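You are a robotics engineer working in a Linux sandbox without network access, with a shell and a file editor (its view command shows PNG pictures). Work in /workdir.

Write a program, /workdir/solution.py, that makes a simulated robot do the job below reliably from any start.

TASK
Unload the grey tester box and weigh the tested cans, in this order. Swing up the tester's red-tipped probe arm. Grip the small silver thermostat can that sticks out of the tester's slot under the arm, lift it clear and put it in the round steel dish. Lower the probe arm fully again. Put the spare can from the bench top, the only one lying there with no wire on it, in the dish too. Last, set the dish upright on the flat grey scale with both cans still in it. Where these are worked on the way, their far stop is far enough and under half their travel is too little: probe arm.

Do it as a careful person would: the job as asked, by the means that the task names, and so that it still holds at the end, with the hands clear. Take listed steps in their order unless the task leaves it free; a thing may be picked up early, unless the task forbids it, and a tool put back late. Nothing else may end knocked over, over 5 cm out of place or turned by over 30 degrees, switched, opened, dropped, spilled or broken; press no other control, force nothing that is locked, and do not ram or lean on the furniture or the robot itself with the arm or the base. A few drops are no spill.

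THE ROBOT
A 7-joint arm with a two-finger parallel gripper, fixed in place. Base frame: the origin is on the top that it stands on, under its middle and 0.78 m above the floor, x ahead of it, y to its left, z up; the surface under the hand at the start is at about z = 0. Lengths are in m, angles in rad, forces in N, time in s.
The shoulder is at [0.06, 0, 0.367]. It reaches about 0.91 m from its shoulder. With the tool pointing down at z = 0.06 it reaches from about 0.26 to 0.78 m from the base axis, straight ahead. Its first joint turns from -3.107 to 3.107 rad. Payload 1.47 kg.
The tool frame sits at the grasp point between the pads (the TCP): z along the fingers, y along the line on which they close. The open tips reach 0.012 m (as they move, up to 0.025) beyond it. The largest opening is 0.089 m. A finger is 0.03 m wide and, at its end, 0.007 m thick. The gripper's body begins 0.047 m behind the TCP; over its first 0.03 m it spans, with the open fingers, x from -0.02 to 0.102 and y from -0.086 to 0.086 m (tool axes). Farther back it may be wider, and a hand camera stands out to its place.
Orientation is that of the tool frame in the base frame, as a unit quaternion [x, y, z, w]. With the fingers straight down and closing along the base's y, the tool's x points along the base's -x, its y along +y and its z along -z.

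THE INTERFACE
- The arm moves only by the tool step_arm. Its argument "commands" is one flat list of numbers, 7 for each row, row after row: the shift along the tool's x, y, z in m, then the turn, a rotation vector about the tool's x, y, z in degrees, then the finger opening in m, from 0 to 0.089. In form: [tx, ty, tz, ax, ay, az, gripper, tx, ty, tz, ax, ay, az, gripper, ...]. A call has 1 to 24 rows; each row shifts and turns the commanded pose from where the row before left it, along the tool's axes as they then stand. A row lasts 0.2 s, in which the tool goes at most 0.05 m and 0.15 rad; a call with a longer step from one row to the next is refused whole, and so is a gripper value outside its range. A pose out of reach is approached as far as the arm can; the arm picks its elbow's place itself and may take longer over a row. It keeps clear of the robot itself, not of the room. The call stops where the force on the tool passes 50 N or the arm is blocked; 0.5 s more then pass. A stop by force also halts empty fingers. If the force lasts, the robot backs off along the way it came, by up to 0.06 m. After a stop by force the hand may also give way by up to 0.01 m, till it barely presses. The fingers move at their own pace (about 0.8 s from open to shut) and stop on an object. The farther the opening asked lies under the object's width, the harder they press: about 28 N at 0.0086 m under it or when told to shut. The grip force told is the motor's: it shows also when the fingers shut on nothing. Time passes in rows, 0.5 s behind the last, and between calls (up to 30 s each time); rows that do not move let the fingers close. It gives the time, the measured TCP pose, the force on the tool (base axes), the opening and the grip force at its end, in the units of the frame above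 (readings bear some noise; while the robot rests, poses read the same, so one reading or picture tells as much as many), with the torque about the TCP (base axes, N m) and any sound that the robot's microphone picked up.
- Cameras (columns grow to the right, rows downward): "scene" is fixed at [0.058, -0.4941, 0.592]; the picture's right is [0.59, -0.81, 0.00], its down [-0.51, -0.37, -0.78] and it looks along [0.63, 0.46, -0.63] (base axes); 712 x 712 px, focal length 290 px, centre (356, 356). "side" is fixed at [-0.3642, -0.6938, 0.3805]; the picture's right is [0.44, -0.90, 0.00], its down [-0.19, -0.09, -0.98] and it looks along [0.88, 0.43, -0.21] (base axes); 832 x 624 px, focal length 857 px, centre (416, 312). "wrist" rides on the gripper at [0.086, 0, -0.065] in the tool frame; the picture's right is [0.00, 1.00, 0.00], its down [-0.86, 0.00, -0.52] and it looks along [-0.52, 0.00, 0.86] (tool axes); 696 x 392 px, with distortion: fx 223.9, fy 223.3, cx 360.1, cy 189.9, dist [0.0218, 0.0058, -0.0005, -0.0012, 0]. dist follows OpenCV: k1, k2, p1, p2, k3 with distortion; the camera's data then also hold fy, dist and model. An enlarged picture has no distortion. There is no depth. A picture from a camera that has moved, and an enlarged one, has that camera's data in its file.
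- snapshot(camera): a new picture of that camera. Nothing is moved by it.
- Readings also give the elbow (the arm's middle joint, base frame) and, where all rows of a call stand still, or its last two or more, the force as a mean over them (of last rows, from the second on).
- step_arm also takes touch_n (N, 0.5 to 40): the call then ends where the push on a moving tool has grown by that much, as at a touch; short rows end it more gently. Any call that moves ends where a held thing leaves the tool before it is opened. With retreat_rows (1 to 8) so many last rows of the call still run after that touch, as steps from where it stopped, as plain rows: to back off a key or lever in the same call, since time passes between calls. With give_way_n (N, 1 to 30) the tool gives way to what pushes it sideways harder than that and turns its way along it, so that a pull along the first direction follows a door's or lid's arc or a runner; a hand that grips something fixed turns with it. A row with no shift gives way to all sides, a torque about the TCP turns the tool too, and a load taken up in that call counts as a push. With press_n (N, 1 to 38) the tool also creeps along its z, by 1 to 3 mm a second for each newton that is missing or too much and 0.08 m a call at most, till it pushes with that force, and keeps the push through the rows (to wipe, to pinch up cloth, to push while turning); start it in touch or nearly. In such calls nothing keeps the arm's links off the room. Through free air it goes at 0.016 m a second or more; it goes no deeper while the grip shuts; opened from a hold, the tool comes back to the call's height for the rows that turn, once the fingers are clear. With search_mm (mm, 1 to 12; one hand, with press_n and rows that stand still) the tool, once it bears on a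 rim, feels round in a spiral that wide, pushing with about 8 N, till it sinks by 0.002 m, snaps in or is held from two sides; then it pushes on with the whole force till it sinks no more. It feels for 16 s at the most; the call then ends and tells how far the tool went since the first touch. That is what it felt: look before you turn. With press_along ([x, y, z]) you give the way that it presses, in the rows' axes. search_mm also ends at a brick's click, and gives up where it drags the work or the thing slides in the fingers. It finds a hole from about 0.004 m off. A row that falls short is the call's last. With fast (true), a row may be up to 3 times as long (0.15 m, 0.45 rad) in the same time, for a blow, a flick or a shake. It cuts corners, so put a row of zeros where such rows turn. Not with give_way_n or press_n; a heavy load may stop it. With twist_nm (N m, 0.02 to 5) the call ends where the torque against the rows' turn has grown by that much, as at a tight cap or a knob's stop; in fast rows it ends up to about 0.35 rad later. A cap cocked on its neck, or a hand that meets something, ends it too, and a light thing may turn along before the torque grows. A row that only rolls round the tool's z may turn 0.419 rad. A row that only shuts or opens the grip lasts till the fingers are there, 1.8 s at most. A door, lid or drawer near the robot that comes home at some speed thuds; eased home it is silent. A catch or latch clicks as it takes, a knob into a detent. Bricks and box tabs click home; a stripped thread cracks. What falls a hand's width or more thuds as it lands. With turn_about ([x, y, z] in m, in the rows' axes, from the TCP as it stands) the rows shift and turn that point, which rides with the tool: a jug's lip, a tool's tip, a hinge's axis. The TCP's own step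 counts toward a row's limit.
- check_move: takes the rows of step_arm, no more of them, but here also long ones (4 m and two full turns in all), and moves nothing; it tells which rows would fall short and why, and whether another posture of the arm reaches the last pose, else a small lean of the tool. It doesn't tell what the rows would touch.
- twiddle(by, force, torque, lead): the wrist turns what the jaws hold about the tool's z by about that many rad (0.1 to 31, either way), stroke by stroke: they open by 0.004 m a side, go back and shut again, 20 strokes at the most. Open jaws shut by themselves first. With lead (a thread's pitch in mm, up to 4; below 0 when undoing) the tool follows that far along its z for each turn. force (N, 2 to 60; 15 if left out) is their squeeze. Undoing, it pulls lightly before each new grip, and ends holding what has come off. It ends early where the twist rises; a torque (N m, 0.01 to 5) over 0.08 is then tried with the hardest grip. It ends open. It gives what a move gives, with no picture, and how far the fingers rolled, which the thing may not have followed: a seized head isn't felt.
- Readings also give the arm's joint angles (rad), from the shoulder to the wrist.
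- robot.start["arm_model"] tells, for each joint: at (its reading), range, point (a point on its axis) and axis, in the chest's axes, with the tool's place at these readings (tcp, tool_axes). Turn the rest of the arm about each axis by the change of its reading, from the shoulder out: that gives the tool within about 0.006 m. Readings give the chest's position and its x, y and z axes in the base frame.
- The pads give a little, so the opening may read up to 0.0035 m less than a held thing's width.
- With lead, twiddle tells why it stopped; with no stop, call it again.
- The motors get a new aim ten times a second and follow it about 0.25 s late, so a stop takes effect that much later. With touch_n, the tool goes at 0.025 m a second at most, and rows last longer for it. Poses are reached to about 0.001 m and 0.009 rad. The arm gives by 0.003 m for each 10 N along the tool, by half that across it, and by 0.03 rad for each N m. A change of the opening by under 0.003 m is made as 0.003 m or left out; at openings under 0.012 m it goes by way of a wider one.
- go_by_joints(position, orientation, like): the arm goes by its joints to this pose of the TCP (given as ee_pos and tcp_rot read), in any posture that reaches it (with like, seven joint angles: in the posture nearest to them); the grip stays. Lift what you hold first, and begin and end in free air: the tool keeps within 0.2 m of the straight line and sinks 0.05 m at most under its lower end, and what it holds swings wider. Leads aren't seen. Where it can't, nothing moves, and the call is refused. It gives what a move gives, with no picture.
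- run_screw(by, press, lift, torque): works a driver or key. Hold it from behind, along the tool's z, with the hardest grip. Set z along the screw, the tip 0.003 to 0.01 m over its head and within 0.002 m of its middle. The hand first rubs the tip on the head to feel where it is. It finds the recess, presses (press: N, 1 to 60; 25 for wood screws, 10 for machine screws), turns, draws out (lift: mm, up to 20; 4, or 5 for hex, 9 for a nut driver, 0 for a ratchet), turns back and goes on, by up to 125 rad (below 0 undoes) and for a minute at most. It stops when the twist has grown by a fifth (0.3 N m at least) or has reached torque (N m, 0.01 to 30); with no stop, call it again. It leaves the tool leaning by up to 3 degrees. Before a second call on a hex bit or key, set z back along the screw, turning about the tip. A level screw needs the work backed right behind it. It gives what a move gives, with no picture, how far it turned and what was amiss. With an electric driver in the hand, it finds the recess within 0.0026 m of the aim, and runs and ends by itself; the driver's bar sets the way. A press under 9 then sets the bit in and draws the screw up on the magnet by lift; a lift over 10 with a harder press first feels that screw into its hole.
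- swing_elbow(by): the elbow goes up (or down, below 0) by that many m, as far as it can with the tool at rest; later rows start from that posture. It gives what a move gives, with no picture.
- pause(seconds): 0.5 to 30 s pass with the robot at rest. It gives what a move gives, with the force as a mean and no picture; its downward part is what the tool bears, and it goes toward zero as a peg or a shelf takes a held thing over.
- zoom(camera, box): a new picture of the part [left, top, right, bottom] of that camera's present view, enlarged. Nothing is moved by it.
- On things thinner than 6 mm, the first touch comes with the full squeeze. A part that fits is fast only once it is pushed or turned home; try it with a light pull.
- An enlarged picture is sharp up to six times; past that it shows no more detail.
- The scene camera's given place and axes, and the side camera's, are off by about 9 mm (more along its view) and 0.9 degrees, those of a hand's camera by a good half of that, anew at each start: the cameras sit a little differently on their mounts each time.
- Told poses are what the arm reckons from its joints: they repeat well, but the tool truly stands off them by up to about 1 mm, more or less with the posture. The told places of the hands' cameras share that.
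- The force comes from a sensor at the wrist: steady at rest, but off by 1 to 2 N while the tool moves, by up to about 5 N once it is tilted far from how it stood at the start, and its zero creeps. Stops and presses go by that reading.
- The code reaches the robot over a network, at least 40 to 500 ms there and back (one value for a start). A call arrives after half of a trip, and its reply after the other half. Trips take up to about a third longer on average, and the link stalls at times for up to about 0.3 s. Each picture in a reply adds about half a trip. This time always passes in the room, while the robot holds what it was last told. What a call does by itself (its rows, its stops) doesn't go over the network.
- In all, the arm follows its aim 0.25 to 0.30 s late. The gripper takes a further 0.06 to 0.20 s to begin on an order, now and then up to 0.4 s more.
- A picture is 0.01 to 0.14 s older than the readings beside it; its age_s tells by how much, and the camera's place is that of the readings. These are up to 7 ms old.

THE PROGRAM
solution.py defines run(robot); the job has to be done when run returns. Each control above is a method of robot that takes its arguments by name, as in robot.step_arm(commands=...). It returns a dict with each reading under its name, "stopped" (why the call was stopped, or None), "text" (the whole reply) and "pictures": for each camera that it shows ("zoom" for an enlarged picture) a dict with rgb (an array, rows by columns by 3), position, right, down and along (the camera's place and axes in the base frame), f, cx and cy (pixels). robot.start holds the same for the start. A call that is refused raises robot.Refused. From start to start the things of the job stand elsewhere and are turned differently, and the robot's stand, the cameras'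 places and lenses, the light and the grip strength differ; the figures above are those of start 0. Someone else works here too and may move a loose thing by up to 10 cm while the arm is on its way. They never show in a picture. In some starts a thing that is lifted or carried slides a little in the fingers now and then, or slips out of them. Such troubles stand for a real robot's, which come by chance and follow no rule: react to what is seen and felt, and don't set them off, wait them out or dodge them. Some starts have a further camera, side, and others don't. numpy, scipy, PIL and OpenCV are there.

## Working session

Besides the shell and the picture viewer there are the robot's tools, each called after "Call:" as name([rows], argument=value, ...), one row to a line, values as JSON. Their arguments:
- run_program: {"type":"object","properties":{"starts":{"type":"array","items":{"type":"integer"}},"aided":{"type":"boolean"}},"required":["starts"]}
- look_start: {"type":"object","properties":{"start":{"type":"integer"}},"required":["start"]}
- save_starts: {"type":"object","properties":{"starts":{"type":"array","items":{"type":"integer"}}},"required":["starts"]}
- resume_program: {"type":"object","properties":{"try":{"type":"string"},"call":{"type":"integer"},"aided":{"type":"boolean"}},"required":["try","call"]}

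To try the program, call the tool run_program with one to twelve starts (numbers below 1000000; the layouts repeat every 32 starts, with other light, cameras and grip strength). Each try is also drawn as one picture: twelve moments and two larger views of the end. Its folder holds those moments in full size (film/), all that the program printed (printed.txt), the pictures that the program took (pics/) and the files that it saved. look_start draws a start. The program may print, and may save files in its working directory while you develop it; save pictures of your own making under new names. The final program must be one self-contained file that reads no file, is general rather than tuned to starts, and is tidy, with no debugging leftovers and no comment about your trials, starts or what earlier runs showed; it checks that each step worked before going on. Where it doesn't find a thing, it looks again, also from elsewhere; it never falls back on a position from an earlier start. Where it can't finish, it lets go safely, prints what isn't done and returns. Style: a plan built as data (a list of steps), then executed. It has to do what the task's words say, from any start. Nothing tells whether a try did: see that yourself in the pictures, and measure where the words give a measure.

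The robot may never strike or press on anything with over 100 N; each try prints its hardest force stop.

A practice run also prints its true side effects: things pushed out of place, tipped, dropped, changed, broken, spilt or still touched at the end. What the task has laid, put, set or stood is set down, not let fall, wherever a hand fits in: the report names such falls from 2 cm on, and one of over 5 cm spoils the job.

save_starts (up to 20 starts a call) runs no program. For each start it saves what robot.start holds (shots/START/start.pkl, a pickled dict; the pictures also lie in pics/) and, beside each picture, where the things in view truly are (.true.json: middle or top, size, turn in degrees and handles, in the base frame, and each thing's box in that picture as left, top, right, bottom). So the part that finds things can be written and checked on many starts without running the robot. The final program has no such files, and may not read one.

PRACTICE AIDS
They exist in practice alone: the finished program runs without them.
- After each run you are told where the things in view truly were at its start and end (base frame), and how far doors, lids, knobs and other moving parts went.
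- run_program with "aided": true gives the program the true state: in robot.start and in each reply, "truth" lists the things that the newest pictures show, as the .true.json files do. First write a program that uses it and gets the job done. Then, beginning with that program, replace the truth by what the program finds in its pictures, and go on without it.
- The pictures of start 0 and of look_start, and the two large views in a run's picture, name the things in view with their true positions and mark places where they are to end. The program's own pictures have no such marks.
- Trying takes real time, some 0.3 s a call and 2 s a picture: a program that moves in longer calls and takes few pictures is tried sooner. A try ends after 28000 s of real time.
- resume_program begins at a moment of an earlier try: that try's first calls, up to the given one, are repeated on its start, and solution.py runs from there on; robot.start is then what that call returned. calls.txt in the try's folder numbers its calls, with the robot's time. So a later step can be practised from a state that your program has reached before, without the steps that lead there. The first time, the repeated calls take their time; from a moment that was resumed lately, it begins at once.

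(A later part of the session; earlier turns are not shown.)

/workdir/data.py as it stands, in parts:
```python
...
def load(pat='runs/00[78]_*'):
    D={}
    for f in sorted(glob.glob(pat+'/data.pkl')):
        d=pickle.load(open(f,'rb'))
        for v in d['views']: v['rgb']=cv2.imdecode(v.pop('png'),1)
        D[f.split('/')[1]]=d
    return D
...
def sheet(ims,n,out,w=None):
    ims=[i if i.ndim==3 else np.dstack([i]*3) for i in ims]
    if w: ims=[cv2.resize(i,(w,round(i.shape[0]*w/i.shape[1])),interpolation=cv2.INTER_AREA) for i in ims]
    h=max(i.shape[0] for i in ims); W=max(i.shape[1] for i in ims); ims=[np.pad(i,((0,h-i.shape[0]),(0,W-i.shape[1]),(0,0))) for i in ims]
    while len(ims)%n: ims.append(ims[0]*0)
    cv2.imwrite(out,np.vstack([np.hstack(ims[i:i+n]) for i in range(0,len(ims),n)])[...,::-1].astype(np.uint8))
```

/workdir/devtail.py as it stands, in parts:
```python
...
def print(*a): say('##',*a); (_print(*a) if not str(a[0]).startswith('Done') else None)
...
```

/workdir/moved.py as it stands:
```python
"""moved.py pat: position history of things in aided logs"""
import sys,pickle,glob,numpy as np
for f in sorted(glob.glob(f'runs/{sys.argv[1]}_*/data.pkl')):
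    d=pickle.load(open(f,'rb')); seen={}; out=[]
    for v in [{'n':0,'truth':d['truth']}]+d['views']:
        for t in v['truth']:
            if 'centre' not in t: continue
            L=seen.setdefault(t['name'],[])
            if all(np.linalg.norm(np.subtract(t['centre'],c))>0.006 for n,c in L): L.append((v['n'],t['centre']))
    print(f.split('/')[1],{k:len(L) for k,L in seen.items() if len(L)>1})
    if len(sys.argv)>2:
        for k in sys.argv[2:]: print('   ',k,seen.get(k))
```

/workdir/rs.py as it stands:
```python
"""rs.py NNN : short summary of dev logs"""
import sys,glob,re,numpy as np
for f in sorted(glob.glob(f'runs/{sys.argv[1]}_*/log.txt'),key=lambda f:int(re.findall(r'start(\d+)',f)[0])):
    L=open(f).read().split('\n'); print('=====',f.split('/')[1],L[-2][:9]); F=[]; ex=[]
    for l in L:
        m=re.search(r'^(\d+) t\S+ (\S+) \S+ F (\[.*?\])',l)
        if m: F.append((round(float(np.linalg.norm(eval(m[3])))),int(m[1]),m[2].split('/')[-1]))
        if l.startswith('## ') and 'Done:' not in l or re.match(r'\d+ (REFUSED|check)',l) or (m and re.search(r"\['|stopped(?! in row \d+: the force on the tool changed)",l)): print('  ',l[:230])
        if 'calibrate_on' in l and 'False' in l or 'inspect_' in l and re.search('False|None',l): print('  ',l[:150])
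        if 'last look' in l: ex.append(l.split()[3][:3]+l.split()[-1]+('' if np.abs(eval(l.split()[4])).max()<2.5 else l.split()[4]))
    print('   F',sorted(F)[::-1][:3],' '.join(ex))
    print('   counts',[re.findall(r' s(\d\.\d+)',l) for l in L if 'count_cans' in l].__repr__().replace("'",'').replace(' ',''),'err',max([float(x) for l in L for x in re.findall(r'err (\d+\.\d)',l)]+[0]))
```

Call:
run_program(starts=[5121,7042,9603,11207,51216,70417,96018,112019], aided=true)

```text
start 5121: the program ran to its end; ended at 333 s after 254 calls; force stops 0; side effects: none; picture: runs/025_start5121/film.png
truly, at the start (base frame, m): probe arm middle [0.625, 0.245, 0.081], turned to -3.0 degrees (shut -3.0, open 100.0); thermostat can middle [0.615, 0.255, 0.06], turned 0.0 degrees; steel parts dish middle [0.342, 0.025, 0.021], turned 12.0 degrees; thermostat can middle [0.455, -0.079, 0.009], turned -87.0 degrees; counting scale pan top [0.738, 0.053, 0.018], turned 0.0 degrees; sleeve middle [0.381, 0.247, 0.019], turned 17.0 degrees; sleeve middle [0.367, 0.237, 0.008], turned -77.0 degrees; sleeve middle [0.421, 0.262, 0.005], turned -92.0 degrees; sleeve middle [0.361, 0.223, 0.006], turned 104.0 degrees; sleeve middle [0.413, 0.264, 0.007], turned 37.0 degrees; sleeve middle [0.372, 0.268, 0.011], turned 113.0 degrees; sleeve middle [0.377, 0.285, 0.009], turned -29.0 degrees; sleeve middle [0.374, 0.273, 0.006], turned -89.0 degrees; sleeve middle [0.357, 0.254, 0.002], turned -111.0 degrees; sleeve middle [0.401, 0.293, 0.005], turned -94.0 degrees; sleeve middle [0.384, 0.293, 0.006], turned -92.0 degrees
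truly, at the end (base frame, m): probe arm middle [0.625, 0.245, 0.081], turned to -3.0 degrees (shut -3.0, open 100.0); thermostat can middle [0.754, 0.05, 0.041], turned -29.0 degrees; steel parts dish middle [0.736, 0.049, 0.039], turned 14.0 degrees; thermostat can middle [0.707, 0.049, 0.041], turned 4.0 degrees; counting scale pan top [0.738, 0.053, 0.018], turned 0.0 degrees; counting scale middle [0.738, 0.035, 0.009], turned 0.0 degrees; tester power switch middle [0.73, 0.22, 0.058], slid to 0.0 (shut 0.0, open 0.018); test key middle [0.685, 0.23, 0.055], slid to -0.0 (shut 0.0, open 0.004); counting scale tare button middle [0.793, -0.051, 0.019], slid to -0.0 (shut 0.0, open 0.002); marker pen middle [0.818, 0.23, 0.009], turned 90.0 degrees; sleeve middle [0.421, 0.262, 0.005], turned -92.0 degrees; sleeve middle [0.413, 0.264, 0.007], turned 37.0 degrees; insulating tape middle [0.808, 0.36, 0.01], turned 0.0 degrees; sleeve middle [0.381, 0.247, 0.019], turned 17.0 degrees; sleeve middle [0.367, 0.237, 0.008], turned -77.0 degrees; sleeve middle [0.361, 0.223, 0.006], turned 104.0 degrees
truly, parts that move: probe arm turns from -3 (shut) to 100 (open) degrees: -3 at the start, -3 to 100 on the way, -3 at the end; test key slides from 0 (shut) to 4 (open) mm: -0 at the start, -0 to -0 on the way, -0 at the end; tester power switch slides from 0 (shut) to 18 (open) mm: 0 at the start, 0 to 0 on the way, 0 at the end; top second small parts cabinet drawer slides from 0 (shut) to 125 (open) mm: 0 at the start, 0 to 0 on the way, 0 at the end; top left small parts cabinet drawer slides from 0 (shut) to 125 (open) mm: 0 at the start, 0 to 0 on the way, 0 at the end; top third small parts cabinet drawer slides from 0 (shut) to 125 (open) mm: 0 at the start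, 0 to 0 on the way, 0 at the end; counting scale tare button slides from 0 (shut) to 2 (open) mm: -0 at the start, -0 to -0 on the way, -0 at the end; second left small parts cabinet drawer slides from 0 (shut) to 125 (open) mm: 0 at the start, 0 to 0 on the way, 0 at the end

start 7042: the program ran to its end; ended at 346 s after 253 calls; force stops 0; side effects: none; picture: runs/025_start7042/film.png
truly, at the start (base frame, m): probe arm middle [0.58, -0.304, 0.081], turned to -3.0 degrees (shut -3.0, open 100.0); thermostat can middle [0.58, -0.29, 0.06], turned -45.0 degrees; steel parts dish middle [0.336, -0.426, 0.021], turned -45.0 degrees; thermostat can middle [0.178, -0.165, 0.009], turned -18.0 degrees; counting scale pan top [0.511, -0.506, 0.018], turned -45.0 degrees; top left small parts cabinet drawer middle [0.714, -0.042, 0.248], slid to 0.0 (shut 0.0, open 0.125); sleeve middle [0.409, -0.13, 0.019], turned -28.0 degrees; sleeve middle [0.448, -0.147, 0.005], turned -137.0 degrees; sleeve middle [0.444, -0.14, 0.007], turned -8.0 degrees; sleeve middle [0.417, -0.109, 0.011], turned 68.0 degrees; sleeve middle [0.433, -0.1, 0.009], turned -74.0 degrees; sleeve middle [0.455, -0.112, 0.005], turned -139.0 degrees; second left small parts cabinet drawer middle [0.714, -0.042, 0.175], slid to 0.0 (shut 0.0, open 0.125); sleeve middle [0.443, -0.1, 0.006], turned -137.0 degrees; sleeve middle [0.391, -0.127, 0.008], turned -122.0 degrees; sleeve middle [0.422, -0.107, 0.006], turned -134.0 degrees
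truly, at the end (base frame, m): probe arm middle [0.58, -0.304, 0.081], turned to -3.0 degrees (shut -3.0, open 100.0); thermostat can middle [0.523, -0.494, 0.041], turned -45.0 degrees; steel parts dish middle [0.511, -0.507, 0.039], turned -45.0 degrees; thermostat can middle [0.489, -0.522, 0.041], turned -18.0 degrees; counting scale pan top [0.511, -0.506, 0.018], turned -45.0 degrees; counting scale middle [0.498, -0.519, 0.009], turned -45.0 degrees; test key middle [0.612, -0.357, 0.055], slid to -0.0 (shut 0.0, open 0.004); tester power switch middle [0.637, -0.396, 0.058], slid to 0.0 (shut 0.0, open 0.018); counting scale tare button middle [0.476, -0.619, 0.019], slid to -0.0 (shut 0.0, open 0.002); marker pen middle [0.692, -0.437, 0.009], turned 45.0 degrees; sleeve middle [0.448, -0.147, 0.005], turned -137.0 degrees; sleeve middle [0.444, -0.14, 0.007], turned -8.0 degrees; sleeve middle [0.409, -0.13, 0.019], turned -28.0 degrees; insulating tape middle [0.777, -0.338, 0.01], turned -45.0 degrees; sleeve middle [0.391, -0.127, 0.008], turned -122.0 degrees; sleeve middle [0.378, -0.133, 0.006], turned 59.0 degrees
truly, parts that move: probe arm turns from -3 (shut) to 100 (open) degrees: -3 at the start, -3 to 100 on the way, -3 at the end; top left small parts cabinet drawer slides from 0 (shut) to 125 (open) mm: 0 at the start, 0 to 0 on the way, 0 at the end; second left small parts cabinet drawer slides from 0 (shut) to 125 (open) mm: 0 at the start, 0 to 0 on the way, 0 at the end; top second small parts cabinet drawer slides from 0 (shut) to 125 (open) mm: 0 at the start, 0 to 0 on the way, 0 at the end; second second small parts cabinet drawer slides from 0 (shut) to 125 (open) mm: 0 at the start, 0 to 0 on the way, 0 at the end; top third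 small parts cabinet drawer slides from 0 (shut) to 125 (open) mm: 0 at the start, 0 to 0 on the way, 0 at the end; third left small parts cabinet drawer slides from 0 (shut) to 125 (open) mm: 0 at the start, 0 to 0 on the way, 0 at the end; second third small parts cabinet drawer slides from 0 (shut) to 125 (open) mm: 0 at the start, 0 to 0 on the way, 0 at the end

start 9603: the program ran to its end; ended at 334 s after 247 calls; force stops 0; side effects: none; picture: runs/025_start9603/film.png
truly, at the start (base frame, m): probe arm middle [0.525, 0.245, 0.081], turned to -3.0 degrees (shut -3.0, open 100.0); thermostat can middle [0.515, 0.255, 0.06], turned 0.0 degrees; steel parts dish middle [0.355, 0.026, 0.021], turned -110.0 degrees; thermostat can middle [0.201, 0.092, 0.009], turned 161.0 degrees; counting scale pan top [0.711, 0.053, 0.018], turned 0.0 degrees; sleeve middle [0.281, 0.247, 0.019], turned 17.0 degrees; sleeve middle [0.267, 0.237, 0.008], turned -77.0 degrees; sleeve middle [0.261, 0.223, 0.006], turned 104.0 degrees; sleeve middle [0.321, 0.262, 0.005], turned -92.0 degrees; sleeve middle [0.313, 0.264, 0.007], turned 37.0 degrees; sleeve middle [0.272, 0.268, 0.011], turned 113.0 degrees; sleeve middle [0.277, 0.285, 0.009], turned -29.0 degrees; sleeve middle [0.274, 0.273, 0.006], turned -89.0 degrees; sleeve middle [0.257, 0.254, 0.002], turned -111.0 degrees; sleeve middle [0.301, 0.293, 0.005], turned -94.0 degrees; sleeve middle [0.239, 0.247, 0.002], turned 62.0 degrees
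truly, at the end (base frame, m): probe arm middle [0.525, 0.245, 0.081], turned to -3.0 degrees (shut -3.0, open 100.0); thermostat can middle [0.732, 0.066, 0.041], turned -4.0 degrees; steel parts dish middle [0.712, 0.049, 0.039], turned -114.0 degrees; thermostat can middle [0.683, 0.031, 0.041], turned 155.0 degrees; counting scale pan top [0.711, 0.053, 0.018], turned 0.0 degrees; counting scale middle [0.711, 0.035, 0.009], turned 0.0 degrees; tester power switch middle [0.63, 0.22, 0.058], slid to 0.0 (shut 0.0, open 0.018); test key middle [0.585, 0.23, 0.055], slid to -0.0 (shut 0.0, open 0.004); counting scale tare button middle [0.766, -0.051, 0.019], slid to -0.0 (shut 0.0, open 0.002); marker pen middle [0.791, 0.23, 0.009], turned 90.0 degrees; insulating tape middle [0.781, 0.36, 0.01], turned 0.0 degrees; rubber stamp middle [1.01, 0.26, 0.159], turned 0.0 degrees; sleeve middle [0.321, 0.262, 0.005], turned -92.0 degrees; sleeve middle [0.313, 0.264, 0.007], turned 37.0 degrees; sleeve middle [0.281, 0.247, 0.019], turned 17.0 degrees
truly, parts that move: probe arm turns from -3 (shut) to 100 (open) degrees: -3 at the start, -3 to 100 on the way, -3 at the end; test key slides from 0 (shut) to 4 (open) mm: -0 at the start, -0 to -0 on the way, -0 at the end; tester power switch slides from 0 (shut) to 18 (open) mm: 0 at the start, 0 to 0 on the way, 0 at the end; top second small parts cabinet drawer slides from 0 (shut) to 125 (open) mm: 0 at the start, 0 to 0 on the way, 0 at the end; top third small parts cabinet drawer slides from 0 (shut) to 125 (open) mm: 0 at the start, 0 to 0 on the way, 0 at the end; top left small parts cabinet drawer slides from 0 (shut) to 125 (open) mm: 0 at the start, 0 to 0 on the way, 0 at the end; counting scale tare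 button slides from 0 (shut) to 2 (open) mm: -0 at the start, -0 to -0 on the way, -0 at the end; second second small parts cabinet drawer slides from 0 (shut) to 125 (open) mm: 0 at the start, 0 to 0 on the way, 0 at the end

start 11207: the program ran to its end; ended at 332 s after 251 calls; force stops 0; side effects: none; picture: runs/025_start11207/film.png
truly, at the start (base frame, m): probe arm middle [0.575, 0.195, 0.081], turned to -3.0 degrees (shut -3.0, open 100.0); thermostat can middle [0.565, 0.205, 0.06], turned 0.0 degrees; steel parts dish middle [0.557, -0.002, 0.021], turned 101.0 degrees; thermostat can middle [0.31, -0.063, 0.009], turned -141.0 degrees; counting scale pan top [0.763, 0.003, 0.018], turned 0.0 degrees; sleeve middle [0.331, 0.197, 0.019], turned 17.0 degrees; sleeve middle [0.317, 0.187, 0.008], turned -77.0 degrees; sleeve middle [0.311, 0.173, 0.006], turned 104.0 degrees; sleeve middle [0.371, 0.212, 0.005], turned -92.0 degrees; sleeve middle [0.322, 0.218, 0.011], turned 113.0 degrees; sleeve middle [0.363, 0.214, 0.007], turned 37.0 degrees; sleeve middle [0.327, 0.235, 0.009], turned -29.0 degrees; sleeve middle [0.324, 0.223, 0.006], turned -89.0 degrees; sleeve middle [0.307, 0.204, 0.002], turned -111.0 degrees; sleeve middle [0.289, 0.197, 0.002], turned 62.0 degrees; sleeve middle [0.351, 0.243, 0.005], turned -94.0 degrees
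truly, at the end (base frame, m): probe arm middle [0.575, 0.195, 0.081], turned to -3.0 degrees (shut -3.0, open 100.0); thermostat can middle [0.745, 0.001, 0.041], turned -1.0 degrees; steel parts dish middle [0.762, 0.0, 0.039], turned 99.0 degrees; thermostat can middle [0.791, -0.001, 0.041], turned -173.0 degrees; counting scale pan top [0.763, 0.003, 0.018], turned 0.0 degrees; tester power switch middle [0.68, 0.17, 0.058], slid to 0.0 (shut 0.0, open 0.018); counting scale middle [0.763, -0.015, 0.009], turned 0.0 degrees; test key middle [0.635, 0.18, 0.055], slid to -0.0 (shut 0.0, open 0.004); counting scale tare button middle [0.818, -0.101, 0.019], slid to -0.0 (shut 0.0, open 0.002); marker pen middle [0.843, 0.18, 0.009], turned 90.0 degrees; insulating tape middle [0.833, 0.31, 0.01], turned 0.0 degrees; thermostat can middle [0.679, 0.432, 0.167], turned -25.0 degrees; rubber stamp middle [1.06, 0.21, 0.159], turned 0.0 degrees; sleeve middle [0.371, 0.212, 0.005], turned -92.0 degrees; sleeve middle [0.363, 0.214, 0.007], turned 37.0 degrees; sleeve middle [0.331, 0.197, 0.019], turned 17.0 degrees
truly, parts that move: probe arm turns from -3 (shut) to 100 (open) degrees: -3 at the start, -3 to 100 on the way, -3 at the end; test key slides from 0 (shut) to 4 (open) mm: -0 at the start, -0 to -0 on the way, -0 at the end; tester power switch slides from 0 (shut) to 18 (open) mm: 0 at the start, 0 to 0 on the way, 0 at the end; top second small parts cabinet drawer slides from 0 (shut) to 125 (open) mm: 0 at the start, 0 to 0 on the way, 0 at the end; top left small parts cabinet drawer slides from 0 (shut) to 125 (open) mm: 0 at the start, 0 to 0 on the way, 0 at the end; top third small parts cabinet drawer slides from 0 (shut) to 125 (open) mm: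 0 at the start, 0 to 0 on the way, 0 at the end; second second small parts cabinet drawer slides from 0 (shut) to 125 (open) mm: 0 at the start, 0 to 0 on the way, 0 at the end; second left small parts cabinet drawer slides from 0 (shut) to 125 (open) mm: 0 at the start, 0 to 0 on the way, 0 at the end

start 51216: the program ran to its end; ended at 352 s after 257 calls; force stops 0; side effects: none; picture: runs/025_start51216/film.png
truly, at the start (base frame, m): probe arm middle [0.575, 0.245, 0.081], turned to -3.0 degrees (shut -3.0, open 100.0); thermostat can middle [0.565, 0.255, 0.06], turned 0.0 degrees; steel parts dish middle [0.469, 0.045, 0.021], turned 171.0 degrees; thermostat can middle [0.407, -0.083, 0.009], turned -91.0 degrees; counting scale pan top [0.655, 0.053, 0.018], turned 0.0 degrees; top left small parts cabinet drawer middle [0.485, 0.525, 0.248], slid to 0.0 (shut 0.0, open 0.125); top second small parts cabinet drawer middle [0.582, 0.525, 0.248], slid to 0.0 (shut 0.0, open 0.125); second left small parts cabinet drawer middle [0.485, 0.525, 0.175], slid to 0.0 (shut 0.0, open 0.125); second second small parts cabinet drawer middle [0.582, 0.525, 0.175], slid to 0.0 (shut 0.0, open 0.125); top third small parts cabinet drawer middle [0.679, 0.525, 0.248], slid to 0.0 (shut 0.0, open 0.125); test key middle [0.635, 0.23, 0.055], slid to -0.0 (shut 0.0, open 0.004); third left small parts cabinet drawer middle [0.485, 0.525, 0.102], slid to 0.0 (shut 0.0, open 0.125); sleeve middle [0.331, 0.247, 0.019], turned 17.0 degrees; sleeve middle [0.371, 0.262, 0.005], turned -92.0 degrees; sleeve middle [0.363, 0.264, 0.007], turned 37.0 degrees; sleeve middle [0.351, 0.293, 0.005], turned -94.0 degrees
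truly, at the end (base frame, m): probe arm middle [0.575, 0.245, 0.081], turned to -3.0 degrees (shut -3.0, open 100.0); thermostat can middle [0.656, 0.04, 0.041], turned 1.0 degrees; steel parts dish middle [0.654, 0.057, 0.039], turned 172.0 degrees; thermostat can middle [0.655, 0.075, 0.041], turned -89.0 degrees; counting scale pan top [0.655, 0.053, 0.018], turned 0.0 degrees; counting scale middle [0.655, 0.035, 0.009], turned 0.0 degrees; test key middle [0.635, 0.23, 0.055], slid to -0.0 (shut 0.0, open 0.004); tester power switch middle [0.68, 0.22, 0.058], slid to 0.0 (shut 0.0, open 0.018); counting scale tare button middle [0.71, -0.051, 0.019], slid to -0.0 (shut 0.0, open 0.002); marker pen middle [0.735, 0.23, 0.009], turned 90.0 degrees; sleeve middle [0.371, 0.262, 0.005], turned -92.0 degrees; sleeve middle [0.363, 0.264, 0.007], turned 37.0 degrees; sleeve middle [0.331, 0.247, 0.019], turned 17.0 degrees; sleeve middle [0.317, 0.237, 0.008], turned -77.0 degrees; sleeve middle [0.311, 0.223, 0.006], turned 104.0 degrees; insulating tape middle [0.725, 0.36, 0.01], turned 0.0 degrees
truly, parts that move: probe arm turns from -3 (shut) to 100 (open) degrees: -3 at the start, -3 to 100 on the way, -3 at the end; top left small parts cabinet drawer slides from 0 (shut) to 125 (open) mm: 0 at the start, 0 to 0 on the way, 0 at the end; top second small parts cabinet drawer slides from 0 (shut) to 125 (open) mm: 0 at the start, 0 to 0 on the way, 0 at the end; second left small parts cabinet drawer slides from 0 (shut) to 125 (open) mm: 0 at the start, 0 to 0 on the way, 0 at the end; second second small parts cabinet drawer slides from 0 (shut) to 125 (open) mm: 0 at the start, 0 to 0 on the way, 0 at the end; top third small parts cabinet drawer slides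 from 0 (shut) to 125 (open) mm: 0 at the start, 0 to 0 on the way, 0 at the end; test key slides from 0 (shut) to 4 (open) mm: -0 at the start, -0 to -0 on the way, -0 at the end; third left small parts cabinet drawer slides from 0 (shut) to 125 (open) mm: 0 at the start, 0 to 0 on the way, 0 at the end

start 70417: the program ran to its end; ended at 447 s after 298 calls; force stops 0; side effects: none; picture: runs/025_start70417/film.png
truly, at the start (base frame, m): probe arm middle [0.575, 0.245, 0.081], turned to -3.0 degrees (shut -3.0, open 100.0); thermostat can middle [0.565, 0.255, 0.06], turned 0.0 degrees; steel parts dish middle [0.45, -0.013, 0.021], turned 78.0 degrees; thermostat can middle [0.276, 0.081, 0.009], turned 33.0 degrees; counting scale pan top [0.665, 0.053, 0.018], turned 0.0 degrees; top left small parts cabinet drawer middle [0.485, 0.525, 0.248], slid to 0.0 (shut 0.0, open 0.125); second left small parts cabinet drawer middle [0.485, 0.525, 0.175], slid to 0.0 (shut 0.0, open 0.125); top second small parts cabinet drawer middle [0.582, 0.525, 0.248], slid to 0.0 (shut 0.0, open 0.125); second second small parts cabinet drawer middle [0.582, 0.525, 0.175], slid to 0.0 (shut 0.0, open 0.125); third left small parts cabinet drawer middle [0.485, 0.525, 0.102], slid to 0.0 (shut 0.0, open 0.125); sleeve middle [0.331, 0.247, 0.019], turned 17.0 degrees; sleeve middle [0.371, 0.262, 0.005], turned -92.0 degrees; sleeve middle [0.363, 0.264, 0.007], turned 37.0 degrees; sleeve middle [0.351, 0.293, 0.005], turned -94.0 degrees; sleeve middle [0.327, 0.285, 0.009], turned -29.0 degrees; sleeve middle [0.334, 0.293, 0.006], turned -92.0 degrees
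truly, at the end (base frame, m): probe arm middle [0.575, 0.245, 0.081], turned to -3.0 degrees (shut -3.0, open 100.0); thermostat can middle [0.663, 0.071, 0.041], turned -6.0 degrees; steel parts dish middle [0.665, 0.051, 0.039], turned 70.0 degrees; thermostat can middle [0.659, 0.025, 0.041], turned -5.0 degrees; counting scale pan top [0.665, 0.053, 0.018], turned 0.0 degrees; counting scale middle [0.665, 0.035, 0.009], turned 0.0 degrees; test key middle [0.635, 0.23, 0.055], slid to -0.0 (shut 0.0, open 0.004); tester power switch middle [0.68, 0.22, 0.058], slid to 0.0 (shut 0.0, open 0.018); counting scale tare button middle [0.72, -0.051, 0.019], slid to -0.0 (shut 0.0, open 0.002); marker pen middle [0.745, 0.23, 0.009], turned 90.0 degrees; sleeve middle [0.371, 0.262, 0.005], turned -92.0 degrees; sleeve middle [0.363, 0.264, 0.007], turned 37.0 degrees; sleeve middle [0.331, 0.247, 0.019], turned 17.0 degrees; sleeve middle [0.317, 0.237, 0.008], turned -77.0 degrees; insulating tape middle [0.735, 0.36, 0.01], turned 0.0 degrees; sleeve middle [0.311, 0.223, 0.006], turned 104.0 degrees
truly, parts that move: probe arm turns from -3 (shut) to 100 (open) degrees: -3 at the start, -3 to 100 on the way, -3 at the end; top left small parts cabinet drawer slides from 0 (shut) to 125 (open) mm: 0 at the start, 0 to 0 on the way, 0 at the end; second left small parts cabinet drawer slides from 0 (shut) to 125 (open) mm: 0 at the start, 0 to 0 on the way, 0 at the end; top second small parts cabinet drawer slides from 0 (shut) to 125 (open) mm: 0 at the start, 0 to 0 on the way, 0 at the end; second second small parts cabinet drawer slides from 0 (shut) to 125 (open) mm: 0 at the start, 0 to 0 on the way, 0 at the end; third left small parts cabinet drawer slides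 from 0 (shut) to 125 (open) mm: 0 at the start, 0 to 0 on the way, 0 at the end; top third small parts cabinet drawer slides from 0 (shut) to 125 (open) mm: 0 at the start, 0 to 0 on the way, 0 at the end; test key slides from 0 (shut) to 4 (open) mm: -0 at the start, -0 to -0 on the way, -0 at the end

start 96018: the program ran to its end; ended at 351 s after 253 calls; force stops 0; side effects: none; picture: runs/025_start96018/film.png
truly, at the start (base frame, m): probe arm middle [0.575, 0.195, 0.081], turned to -3.0 degrees (shut -3.0, open 100.0); thermostat can middle [0.565, 0.205, 0.06], turned 0.0 degrees; steel parts dish middle [0.501, 0.035, 0.021], turned -75.0 degrees; thermostat can middle [0.51, -0.136, 0.009], turned -122.0 degrees; counting scale pan top [0.72, -0.049, 0.018], turned 0.0 degrees; top left small parts cabinet drawer middle [0.485, 0.475, 0.248], slid to 0.0 (shut 0.0, open 0.125); sleeve middle [0.331, 0.197, 0.019], turned 17.0 degrees; sleeve middle [0.322, 0.218, 0.011], turned 113.0 degrees; sleeve middle [0.317, 0.187, 0.008], turned -77.0 degrees; sleeve middle [0.327, 0.235, 0.009], turned -29.0 degrees; sleeve middle [0.371, 0.212, 0.005], turned -92.0 degrees; sleeve middle [0.363, 0.214, 0.007], turned 37.0 degrees; sleeve middle [0.311, 0.173, 0.006], turned 104.0 degrees; sleeve middle [0.324, 0.223, 0.006], turned -89.0 degrees; sleeve middle [0.334, 0.243, 0.006], turned -92.0 degrees; sleeve middle [0.351, 0.243, 0.005], turned -94.0 degrees
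truly, at the end (base frame, m): probe arm middle [0.575, 0.195, 0.081], turned to -3.0 degrees (shut -3.0, open 100.0); thermostat can middle [0.741, -0.049, 0.041], turned 0.0 degrees; steel parts dish middle [0.722, -0.048, 0.039], turned -75.0 degrees; thermostat can middle [0.696, -0.048, 0.041], turned 177.0 degrees; counting scale pan top [0.72, -0.049, 0.018], turned 0.0 degrees; counting scale middle [0.72, -0.067, 0.009], turned 0.0 degrees; tester power switch middle [0.68, 0.17, 0.058], slid to 0.0 (shut 0.0, open 0.018); test key middle [0.635, 0.18, 0.055], slid to -0.0 (shut 0.0, open 0.004); counting scale tare button middle [0.775, -0.153, 0.019], slid to -0.0 (shut 0.0, open 0.002); marker pen middle [0.8, 0.128, 0.009], turned 90.0 degrees; insulating tape middle [0.79, 0.258, 0.01], turned 0.0 degrees; sleeve middle [0.371, 0.212, 0.005], turned -92.0 degrees; sleeve middle [0.363, 0.214, 0.007], turned 37.0 degrees; sleeve middle [0.331, 0.197, 0.019], turned 17.0 degrees; sleeve middle [0.317, 0.187, 0.008], turned -77.0 degrees; sleeve middle [0.311, 0.173, 0.006], turned 104.0 degrees
truly, parts that move: probe arm turns from -3 (shut) to 100 (open) degrees: -3 at the start, -3 to 100 on the way, -3 at the end; top left small parts cabinet drawer slides from 0 (shut) to 125 (open) mm: 0 at the start, 0 to 0 on the way, 0 at the end; test key slides from 0 (shut) to 4 (open) mm: -0 at the start, -0 to -0 on the way, -0 at the end; tester power switch slides from 0 (shut) to 18 (open) mm: 0 at the start, 0 to 0 on the way, 0 at the end; top second small parts cabinet drawer slides from 0 (shut) to 125 (open) mm: 0 at the start, 0 to 0 on the way, 0 at the end; top third small parts cabinet drawer slides from 0 (shut) to 125 (open) mm: 0 at the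 start, 0 to 0 on the way, 0 at the end; second second small parts cabinet drawer slides from 0 (shut) to 125 (open) mm: 0 at the start, 0 to 0 on the way, 0 at the end; second left small parts cabinet drawer slides from 0 (shut) to 125 (open) mm: 0 at the start, 0 to 0 on the way, 0 at the end

start 112019: the program ran to its end; ended at 397 s after 257 calls; force stops 0; side effects: none; picture: runs/025_start112019/film.png
truly, at the start (base frame, m): probe arm middle [0.525, 0.195, 0.081], turned to -3.0 degrees (shut -3.0, open 100.0); thermostat can middle [0.515, 0.205, 0.06], turned 0.0 degrees; steel parts dish middle [0.442, -0.023, 0.021], turned -13.0 degrees; thermostat can middle [0.421, 0.083, 0.009], turned -6.0 degrees; counting scale pan top [0.67, 0.044, 0.018], turned 0.0 degrees; top left small parts cabinet drawer middle [0.435, 0.475, 0.248], slid to 0.0 (shut 0.0, open 0.125); top second small parts cabinet drawer middle [0.532, 0.475, 0.248], slid to 0.0 (shut 0.0, open 0.125); second left small parts cabinet drawer middle [0.435, 0.475, 0.175], slid to 0.0 (shut 0.0, open 0.125); second second small parts cabinet drawer middle [0.532, 0.475, 0.175], slid to 0.0 (shut 0.0, open 0.125); third left small parts cabinet drawer middle [0.435, 0.475, 0.102], slid to 0.0 (shut 0.0, open 0.125); top third small parts cabinet drawer middle [0.629, 0.475, 0.248], slid to 0.0 (shut 0.0, open 0.125); third second small parts cabinet drawer middle [0.532, 0.475, 0.102], slid to 0.0 (shut 0.0, open 0.125); second third small parts cabinet drawer middle [0.629, 0.475, 0.175], slid to 0.0 (shut 0.0, open 0.125); bottom left small parts cabinet drawer middle [0.435, 0.475, 0.029], slid to 0.0 (shut 0.0, open 0.125); third third small parts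 cabinet drawer middle [0.629, 0.475, 0.102], slid to 0.0 (shut 0.0, open 0.125); green parts bin middle [0.25, 0.444, 0.063], turned 0.0 degrees
truly, at the end (base frame, m): probe arm middle [0.525, 0.195, 0.081], turned to -3.0 degrees (shut -3.0, open 100.0); thermostat can middle [0.67, 0.029, 0.041], turned -28.0 degrees; steel parts dish middle [0.668, 0.047, 0.039], turned -11.0 degrees; thermostat can middle [0.688, 0.068, 0.041], turned -4.0 degrees; counting scale pan top [0.67, 0.044, 0.018], turned 0.0 degrees; tester power switch middle [0.63, 0.17, 0.058], slid to 0.0 (shut 0.0, open 0.018); test key middle [0.585, 0.18, 0.055], slid to -0.0 (shut 0.0, open 0.004); counting scale middle [0.67, 0.026, 0.009], turned 0.0 degrees; counting scale tare button middle [0.725, -0.06, 0.019], slid to -0.0 (shut 0.0, open 0.002); marker pen middle [0.75, 0.221, 0.009], turned 90.0 degrees; sleeve middle [0.321, 0.212, 0.005], turned -92.0 degrees; insulating tape middle [0.74, 0.351, 0.01], turned 0.0 degrees; sleeve middle [0.313, 0.214, 0.007], turned 37.0 degrees; sleeve middle [0.281, 0.197, 0.019], turned 17.0 degrees; sleeve middle [0.301, 0.243, 0.005], turned -94.0 degrees; sleeve middle [0.267, 0.187, 0.008], turned -77.0 degrees
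truly, parts that move: probe arm turns from -3 (shut) to 100 (open) degrees: -3 at the start, -3 to 100 on the way, -3 at the end; top left small parts cabinet drawer slides from 0 (shut) to 125 (open) mm: 0 at the start, 0 to 0 on the way, 0 at the end; top second small parts cabinet drawer slides from 0 (shut) to 125 (open) mm: 0 at the start, 0 to 0 on the way, 0 at the end; second left small parts cabinet drawer slides from 0 (shut) to 125 (open) mm: 0 at the start, 0 to 0 on the way, 0 at the end; second second small parts cabinet drawer slides from 0 (shut) to 125 (open) mm: 0 at the start, 0 to 0 on the way, 0 at the end; third left small parts cabinet drawer slides from 0 (shut) to 125 (open) mm: 0 at the start, 0 to 0 on the way, 0 at the end; top third small parts cabinet drawer slides from 0 (shut) to 125 (open) mm: 0 at the start, 0 to 0 on the way, 0 at the end; third second small parts cabinet drawer slides from 0 (shut) to 125 (open) mm: 0 at the start, 0 to 0 on the way, 0 at the end
```

```bash
cd /workdir; python3 rs.py 025 | grep -v REFUSED; python3 moved.py 025 | cut -c1-120; cat vw.py data.py
```

```text
===== 025_start5121 cpu 78.52
   F [(18, 54, 'swing_probe'), (10, 93, 'put_can'), (8, 94, 'put_can')] pic0.94 pic1.03
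   counts [[],[0.86],[0.87],[0.87,0.77],[0.87,0.77],[0.84,0.67]] err 1.8
===== 025_start7042 cpu 89.58
   F [(16, 95, 'put_can'), (15, 54, 'swing_probe'), (14, 93, 'put_can')] pic0.92 pic1.03
   counts [[],[0.77],[0.77],[0.78,0.78],[0.79,0.77],[0.94,0.66]] err 2.5
===== 025_start9603 cpu 80.70
   F [(19, 52, 'swing_probe'), (8, 89, 'put_can'), (8, 88, 'put_can')] pic0.92 pic0.86
   counts [[],[0.92],[0.92],[0.91,0.83],[0.91,0.82],[0.84,0.82]] err 1.9
===== 025_start11207 cpu 73.62
   F [(16, 55, 'swing_probe'), (9, 94, 'put_can'), (7, 92, 'put_can')] pic0.95 pic1.08
   counts [[],[0.63],[0.58],[0.98,0.61],[0.98,0.63],[0.74,0.57]] err 0.9
===== 025_start51216 cpu 82.89
   F [(19, 53, 'swing_probe'), (17, 96, 'put_can'), (15, 97, 'put_can')] pic0.93 pic1.07
   counts [[],[0.80],[0.79],[0.85,0.78],[0.85,0.81],[0.89,0.66]] err 1.6
===== 025_start70417 cpu 86.86
   F [(19, 108, 'put_can'), (17, 109, 'put_can'), (16, 107, 'put_can')] pic0.91 pic1.08
   counts [[],[],[0.84],[0.85],[0.87,0.77],[0.86,0.77],[0.92,0.66]] err 2.0
===== 025_start96018 cpu 77.26
   F [(19, 54, 'swing_probe'), (12, 93, 'put_can'), (11, 94, 'put_can')] pic0.95 pic1.08
   counts [[],[0.87],[0.87],[0.86,0.66],[0.89,0.73],[0.81,0.66]] err 1.0
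===== 025_start112019 cpu 82.92
   F [(15, 53, 'swing_probe'), (9, 90, 'put_can'), (9, 89, 'put_can')] pic1.0 pic1.08
   counts [[],[0.78],[0.79],[0.85,0.79],[0.85,0.78],[0.84,0.76]] err 1.3
025_start112019 {'probe arm': 2, 'thermostat can': 10, 'steel parts dish': 3, 'sleeve': 12}
025_start11207 {'probe arm': 2, 'thermostat can': 11, 'steel parts dish': 3, 'sleeve': 12, 'thermostat': 3}
025_start5121 {'probe arm': 2, 'thermostat can': 11, 'steel parts dish': 3, 'sleeve': 12, 'thermostat': 3}
025_start51216 {'probe arm': 2, 'thermostat can': 10, 'steel parts dish': 3, 'sleeve': 12, 'thermostat': 2}
025_start70417 {'probe arm': 2, 'thermostat can': 14, 'steel parts dish': 3, 'sleeve': 12, 'thermostat': 3}
025_start7042 {'probe arm': 2, 'thermostat can': 11, 'steel parts dish': 3, 'sleeve': 12, 'thermostat': 4}
025_start96018 {'probe arm': 2, 'thermostat can': 10, 'steel parts dish': 3, 'sleeve': 12, 'thermostat': 2}
025_start9603 {'probe arm': 2, 'thermostat can': 11, 'steel parts dish': 3, 'sleeve': 12, 'thermostat': 3}
"""vw.py rundir ncol width n... : sheet of logged views by call number (or tag word)"""
import sys
from data import *
d=list(load('runs/'+sys.argv[1]).values())[0]
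sel=[v for v in d['views'] if str(v['n']) in sys.argv[4:] or any(w in v['tag'].split()[:3] for w in sys.argv[4:])]
ims=[]
for v in sel:
    im=v['rgb'].copy(); cv2.putText(im,f"{v['n']} {v['tag'][:40]}",(5,18),0,0.55,(255,255,0),1); ims.append(im)
print([v['n'] for v in sel]); sheet(ims,int(sys.argv[2]),'v/a.jpg',int(sys.argv[3]))
import pickle,glob,cv2,numpy as np
def load(pat='runs/00[78]_*'):
    D={}
    for f in sorted(glob.glob(pat+'/data.pkl')):
        d=pickle.load(open(f,'rb'))
        for v in d['views']: v['rgb']=cv2.imdecode(v.pop('png'),1)
        D[f.split('/')[1]]=d
    return D
def T(d,name): return [t for t in d['truth'] if t['name']==name]
def sheet(ims,n,out,w=None):
    ims=[i if i.ndim==3 else np.dstack([i]*3) for i in ims]
    if w: ims=[cv2.resize(i,(w,round(i.shape[0]*w/i.shape[1])),interpolation=cv2.INTER_AREA) for i in ims]
    h=max(i.shape[0] for i in ims); W=max(i.shape[1] for i in ims); ims=[np.pad(i,((0,h-i.shape[0]),(0,W-i.shape[1]),(0,0))) for i in ims]
    while len(ims)%n: ims.append(ims[0]*0)
    cv2.imwrite(out,np.vstack([np.hstack(ims[i:i+n]) for i in range(0,len(ims),n)])[...,::-1].astype(np.uint8))
```

```bash
cd /workdir && sed -n 1,200p runs/025_start70417/log.txt | awk 'NR>14 && NR<75' | cut -c1-200; python3 moved.py 025 'thermostat can' | grep -A1 70417 | cut -c1-600
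python3 - <<'E'
from data import *
D=load('runs/025_*'); ims=[]
for k,d in D.items():
    for v in d['views']:
        if 'scale_look' in v['tag']:
            im=v['rgb'].copy(); cv2.putText(im,k,(5,18),0,0.6,(255,255,0),1); ims.append(im); print(im.shape,v['f'])
sheet(ims,3,'v/a.jpg',560)
E
```

```text
66 t111.7 grip/swing_probe [575.0,321.1,171.0] F [0.1,-0.5,-0.1] T [0.06,0.01,0.0] g 0.0365  
67 t113.2 move/swing_probe [573.3,327.5,227.3] F [0.0,-0.5,-0.1] T [0.07,0.01,0.01] g 0.0359  
70 REFUSED go_by_joints look_from it found no way there; nothing moved from [-0.42,-0.22,0.97,2.5,-0.28,-0.09,1.12] [0.513,0.301,0.361] like [-0.9,-0.61,1.44,2.96,-0.44,-0.63,0.63] [0.417,0.211,0.226]
  > 76 see_probe (np.float64(100.0),[100.0])
## Done: swing up the probe arm
  > 86 count_cans []
  > 86 inspect_dish (True,'[448.5,-11.9,0.0] 0 h0.042 s0.78','true [0.45,-0.013,0.021] 78.0 tilt 0 err 1.9')
  > 94 inspect_cans (['[564.0,255.4,50.5] 1 h0.018 s0.91'],'true [0.565,0.255,0.06] 0.0 tilt 0 err 1.1')
  > approach pick_can 57 lean/roll [-13.0,-27.0,-25.0] q [0.5,0.4,-0.1,2.3,-1.4,0.2,1.8]
  > last look pick_can [0.1,0.0,0.0] 0.91
101 t161.4 move/pick_can/put_can [538.4,255.3,106.4] F [-0.3,-0.3,0.0] T [0.03,-0.05,0.02] g 0.0228  
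102 t164.3 feel/feel/pick_can [551.6,254.9,81.6] F [-0.3,-0.1,-0.1] T [0.0,-0.04,0.01] g 0.0228  
103 t165.8 grip/take/pick_can [551.6,254.7,81.6] F [-0.3,-0.5,-0.2] T [0.05,-0.05,-0.11] g 0.0091  
104 t166.8 take/pick_can/put_can [551.6,254.7,81.6] F [-0.2,-0.9,-0.3] T [0.07,-0.06,-0.12] g 0.0091  
105 t168.2 draw_up/pick_can/put_can [551.6,254.7,81.7] F [0.6,0.4,-5.1] T [0.06,-0.04,-0.14] g 0.0091  
106 t169.7 draw_up/pick_can/put_can [551.7,254.7,81.9] F [0.5,1.2,-10.7] T [0.08,0.05,-0.14] g 0.0091  
107 t171.2 draw_up/pick_can/put_can [551.6,254.7,82.4] F [-0.2,-0.6,-15.5] T [0.07,0.11,-0.13] g 0.0091  
108 t172.6 draw_up/pick_can/put_can [551.7,254.6,83.7] F [1.1,0.0,-18.7] T [0.05,0.07,-0.14] g 0.0091  
109 t174.0 draw_up/pick_can/put_can [552.1,254.6,86.8] F [-1.1,0.0,-16.9] T [0.07,0.05,-0.11] g 0.0091  
110 t175.5 draw_up/pick_can/put_can [553.3,254.7,90.9] F [0.1,-0.8,-15.0] T [0.01,0.1,-0.08] g 0.0091  
111 t176.9 draw_up/pick_can/put_can [553.7,254.7,93.9] F [1.5,-0.6,-13.8] T [0.0,0.01,-0.04] g 0.0091  
112 t178.5 draw_up/pick_can/put_can [551.4,255.1,116.3] F [-0.3,0.1,-0.3] T [-0.01,-0.06,0.0] g 0.0091  
113 t179.8 move/pick_can/put_can [536.1,254.4,142.3] F [-0.4,0.2,-0.2] T [-0.03,-0.06,-0.01] g 0.0091  
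113 REFUSED go_by_joints lay_in_dish it found no way there; nothing moved from [0.48,0.4,-0.03,2.21,-1.3,0.21,1.69] [0.536,0.254,0.142] like [0.25,0.39,-0.01,2.55,-0.65,-0.23,0.85] [0.477,0.18,0.097]
113 REFUSED go_by_joints lay_in_dish it found no way there; nothing moved from [0.48,0.4,-0.03,2.21,-1.3,0.21,1.69] [0.536,0.254,0.142] like [0.24,0.39,-0.02,2.57,-0.66,-0.24,0.84] [0.471,0.176,0.095]
113 REFUSED go_by_joints lay_in_dish it found no way there; nothing moved from [0.48,0.4,-0.03,2.21,-1.3,0.21,1.69] [0.536,0.254,0.142] like [0.24,0.4,-0.02,2.53,-0.66,-0.21,0.84] [0.485,0.175,0.098]
113 REFUSED go_by_joints lay_in_dish it found no way there; nothing moved from [0.48,0.4,-0.03,2.21,-1.3,0.21,1.69] [0.536,0.254,0.142] like [0.21,0.4,-0.02,2.52,-0.69,-0.21,0.84] [0.491,0.164,0.098]
113 REFUSED go_by_joints lay_in_dish it found no way there; nothing moved from [0.48,0.4,-0.03,2.21,-1.3,0.21,1.69] [0.536,0.254,0.142] like [0.21,0.39,-0.02,2.58,-0.69,-0.25,0.83] [0.472,0.164,0.094]
113 REFUSED go_by_joints lay_in_dish it found no way there; nothing moved from [0.48,0.4,-0.03,2.21,-1.3,0.21,1.69] [0.536,0.254,0.142] like [0.18,0.4,-0.02,2.53,-0.71,-0.21,0.83] [0.491,0.153,0.097]
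113 REFUSED go_by_joints lay_in_dish it found no way there; nothing moved from [0.48,0.4,-0.03,2.21,-1.3,0.21,1.69] [0.536,0.254,0.142] like [0.18,0.39,-0.02,2.57,-0.71,-0.24,0.83] [0.478,0.153,0.094]
113 REFUSED go_by_joints lay_in_dish it found no way there; nothing moved from [0.48,0.4,-0.03,2.21,-1.3,0.21,1.69] [0.536,0.254,0.142] like [0.17,0.4,-0.02,2.55,-0.72,-0.22,0.83] [0.486,0.148,0.095]
114 POSTURE [0.25,0.4,-0.01,2.52,-0.65,-0.2,0.85] [0.276,0.41,-0.075,2.482,-0.897,-0.199,1.075]
  > approach lay_in_dish 8 lean/roll [-0.0,-30.0,-0.0] q [0.0,0.4,-0.0,2.8,-0.0,-0.6,0.0]
  > 118 dish_shift [0.0,-1.2,0.0]
119 t192.7 move/lay_in_dish/put_can [455.5,6.5,84.9] F [-0.2,-0.1,0.1] T [0.01,-0.01,0.01] g 0.0087  
120 t195.7 feel/feel/lay_in_dish [455.9,6.5,58.5] F [-0.7,0.1,0.6] T [-0.02,-0.06,-0.01] g 0.0087 stopped in row 11: the force on the tool changed by as much as was ask 
121 t196.9 feel/feel/lay_in_dish [456.1,6.5,58.4] F [-0.5,0.1,0.1] T [-0.01,-0.06,-0.01] g 0.0087 stopped in row 2: the force on the tool changed by as much as was aske 
122 t198.3 move/lay_in_dish/put_can [455.6,6.7,115.2] F [-0.3,0.0,-0.2] T [-0.01,-0.06,-0.01] g 0.0087  
  > 131 count_cans []
  > 131 inspect_dish (True,'[448.5,-11.9,0.0] 0 h0.042 s0.80','true [0.45,-0.013,0.021] 78.0 tilt 0 err 1.9')
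  > approach lay_in_dish 0 lean/roll [-0.0,-30.0,-0.0] q [0.0,0.4,0.0,2.9,0.0,-0.7,-0.0]
  > 136 dish_shift [0.3,-1.2,0.0]
137 t218.1 move/lay_in_dish/put_can [436.1,5.1,84.8] F [-0.4,-0.1,0.0] T [0.0,-0.05,0.01] g 0.0087  
138 t220.9 feel/feel/lay_in_dish [436.1,4.9,60.3] F [-0.2,-0.2,0.3] T [0.0,-0.06,0.01] g 0.0087 stopped in row 10: the force on the tool changed by as much as was ask 
139 t222.1 feel/feel/lay_in_dish [436.0,4.9,60.0] F [-0.3,-0.1,0.1] T [0.0,-0.02,0.01] g 0.0087 stopped in row 2: the force on the tool changed by as much as was aske 
140 t223.6 grip/let_go/lay_in_dish [436.1,4.9,60.1] F [-0.3,0.0,0.1] T [-0.01,-0.03,0.0] g 0.0199  
141 t225.2 move/lay_in_dish/put_can [435.5,5.0,130.6] F [-0.3,0.2,-0.2] T [-0.03,-0.06,-0.01] g 0.0199  
  > 151 count_cans ['[446.1,5.7,14.0] 2 h0.018 s0.84']
  > 151 inspect_dish (True,'[448.5,-11.7,0.0] 0 h0.042 s0.78','true [0.45,-0.013,0.021] 78.0 tilt 0 err 1.9')
## Done: put the tester's can in the dish
152 REFUSED go_by_joints look_from it found no way there; nothing moved from [-0.42,-0.54,0.73,2.92,-0.35,-0.04,0.42] [0.453,0.091,0.274] like [-0.9,-0.61,1.44,2.96,-0.44,-0.63,0.63] [0.417,0.211,0.22
  > 158 see_probe (np.float64(100.0),[100.0])
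  > approach swing_probe 0 lean/roll [0.0,0.0,-120.0] q [0.6,0.6,-0.0,1.6,0.0,1.0,2.1]
163 t259.6 feel/feel/swing_probe [573.9,327.7,167.9] F [-0.3,-0.3,0.2] T [0.03,-0.06,0.0] g 0.0401  
164 t261.2 grip/take/swing_probe [574.8,327.0,167.8] F [1.9,-0.5,0.2] T [-0.01,-0.12,0.03] g 0.0177  
165 t262.3 take/swing_probe [574.8,327.1,167.7] F [0.4,-0.2,0.1] T [0.02,-0.24,-0.03] g 0.0177  
166 t268.0 swing_probe [574.9,241.3,143.3] F [1.8,3.5,-0.8] T [0.22,-0.05,-0.02] g 0.0181  
167 t271.3 swing_probe [574.8,224.7,99.9] F [0.7,4.3,1.2] T [0.23,-0.03,0.0] g 0.0181  
168 t273.1 grip/swing_probe [574.8,224.8,99.7] F [-0.2,-0.3,0.1] T [0.04,-0.04,0.0] g 0.0359  
169 t274.6 move/swing_probe [573.8,220.2,157.5] F [-0.3,-0.3,0.0] T [0.02,-0.05,0.0] g 0.0359  
025_start70417 {'probe arm': 2, 'thermostat can': 14, 'steel parts dish': 3, 'sleeve': 12, 'thermostat': 3}
    thermostat can [(0, [0.565, 0.255, 0.06]), (0, [0.276, 0.081, 0.009]), (45, [0.679, 0.482, 0.167]), (118, [0.469, 0.008, 0.061]), (127, [0.382, -0.025, 0.187]), (131, [0.383, 0.005, 0.187]), (136, [0.449, 0.006, 0.061]), (147, [0.447, 0.005, 0.023]), (215, [0.449, -0.04, 0.07]), (225, [0.45, -0.04, 0.023]), (266, [0.663, 0.072, 0.074]), (266, [0.66, 0.027, 0.076]), (274, [0.663, 0.071, 0.041]), (274, [0.659, 0.025, 0.041])]
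(390, 696, 3) 226.2
(390, 696, 3) 226.2
(390, 696, 3) 226.2
(390, 696, 3) 226.2
(390, 696, 3) 226.2
(390, 696, 3) 226.2
(390, 696, 3) 226.2
(390, 696, 3) 226.2
```

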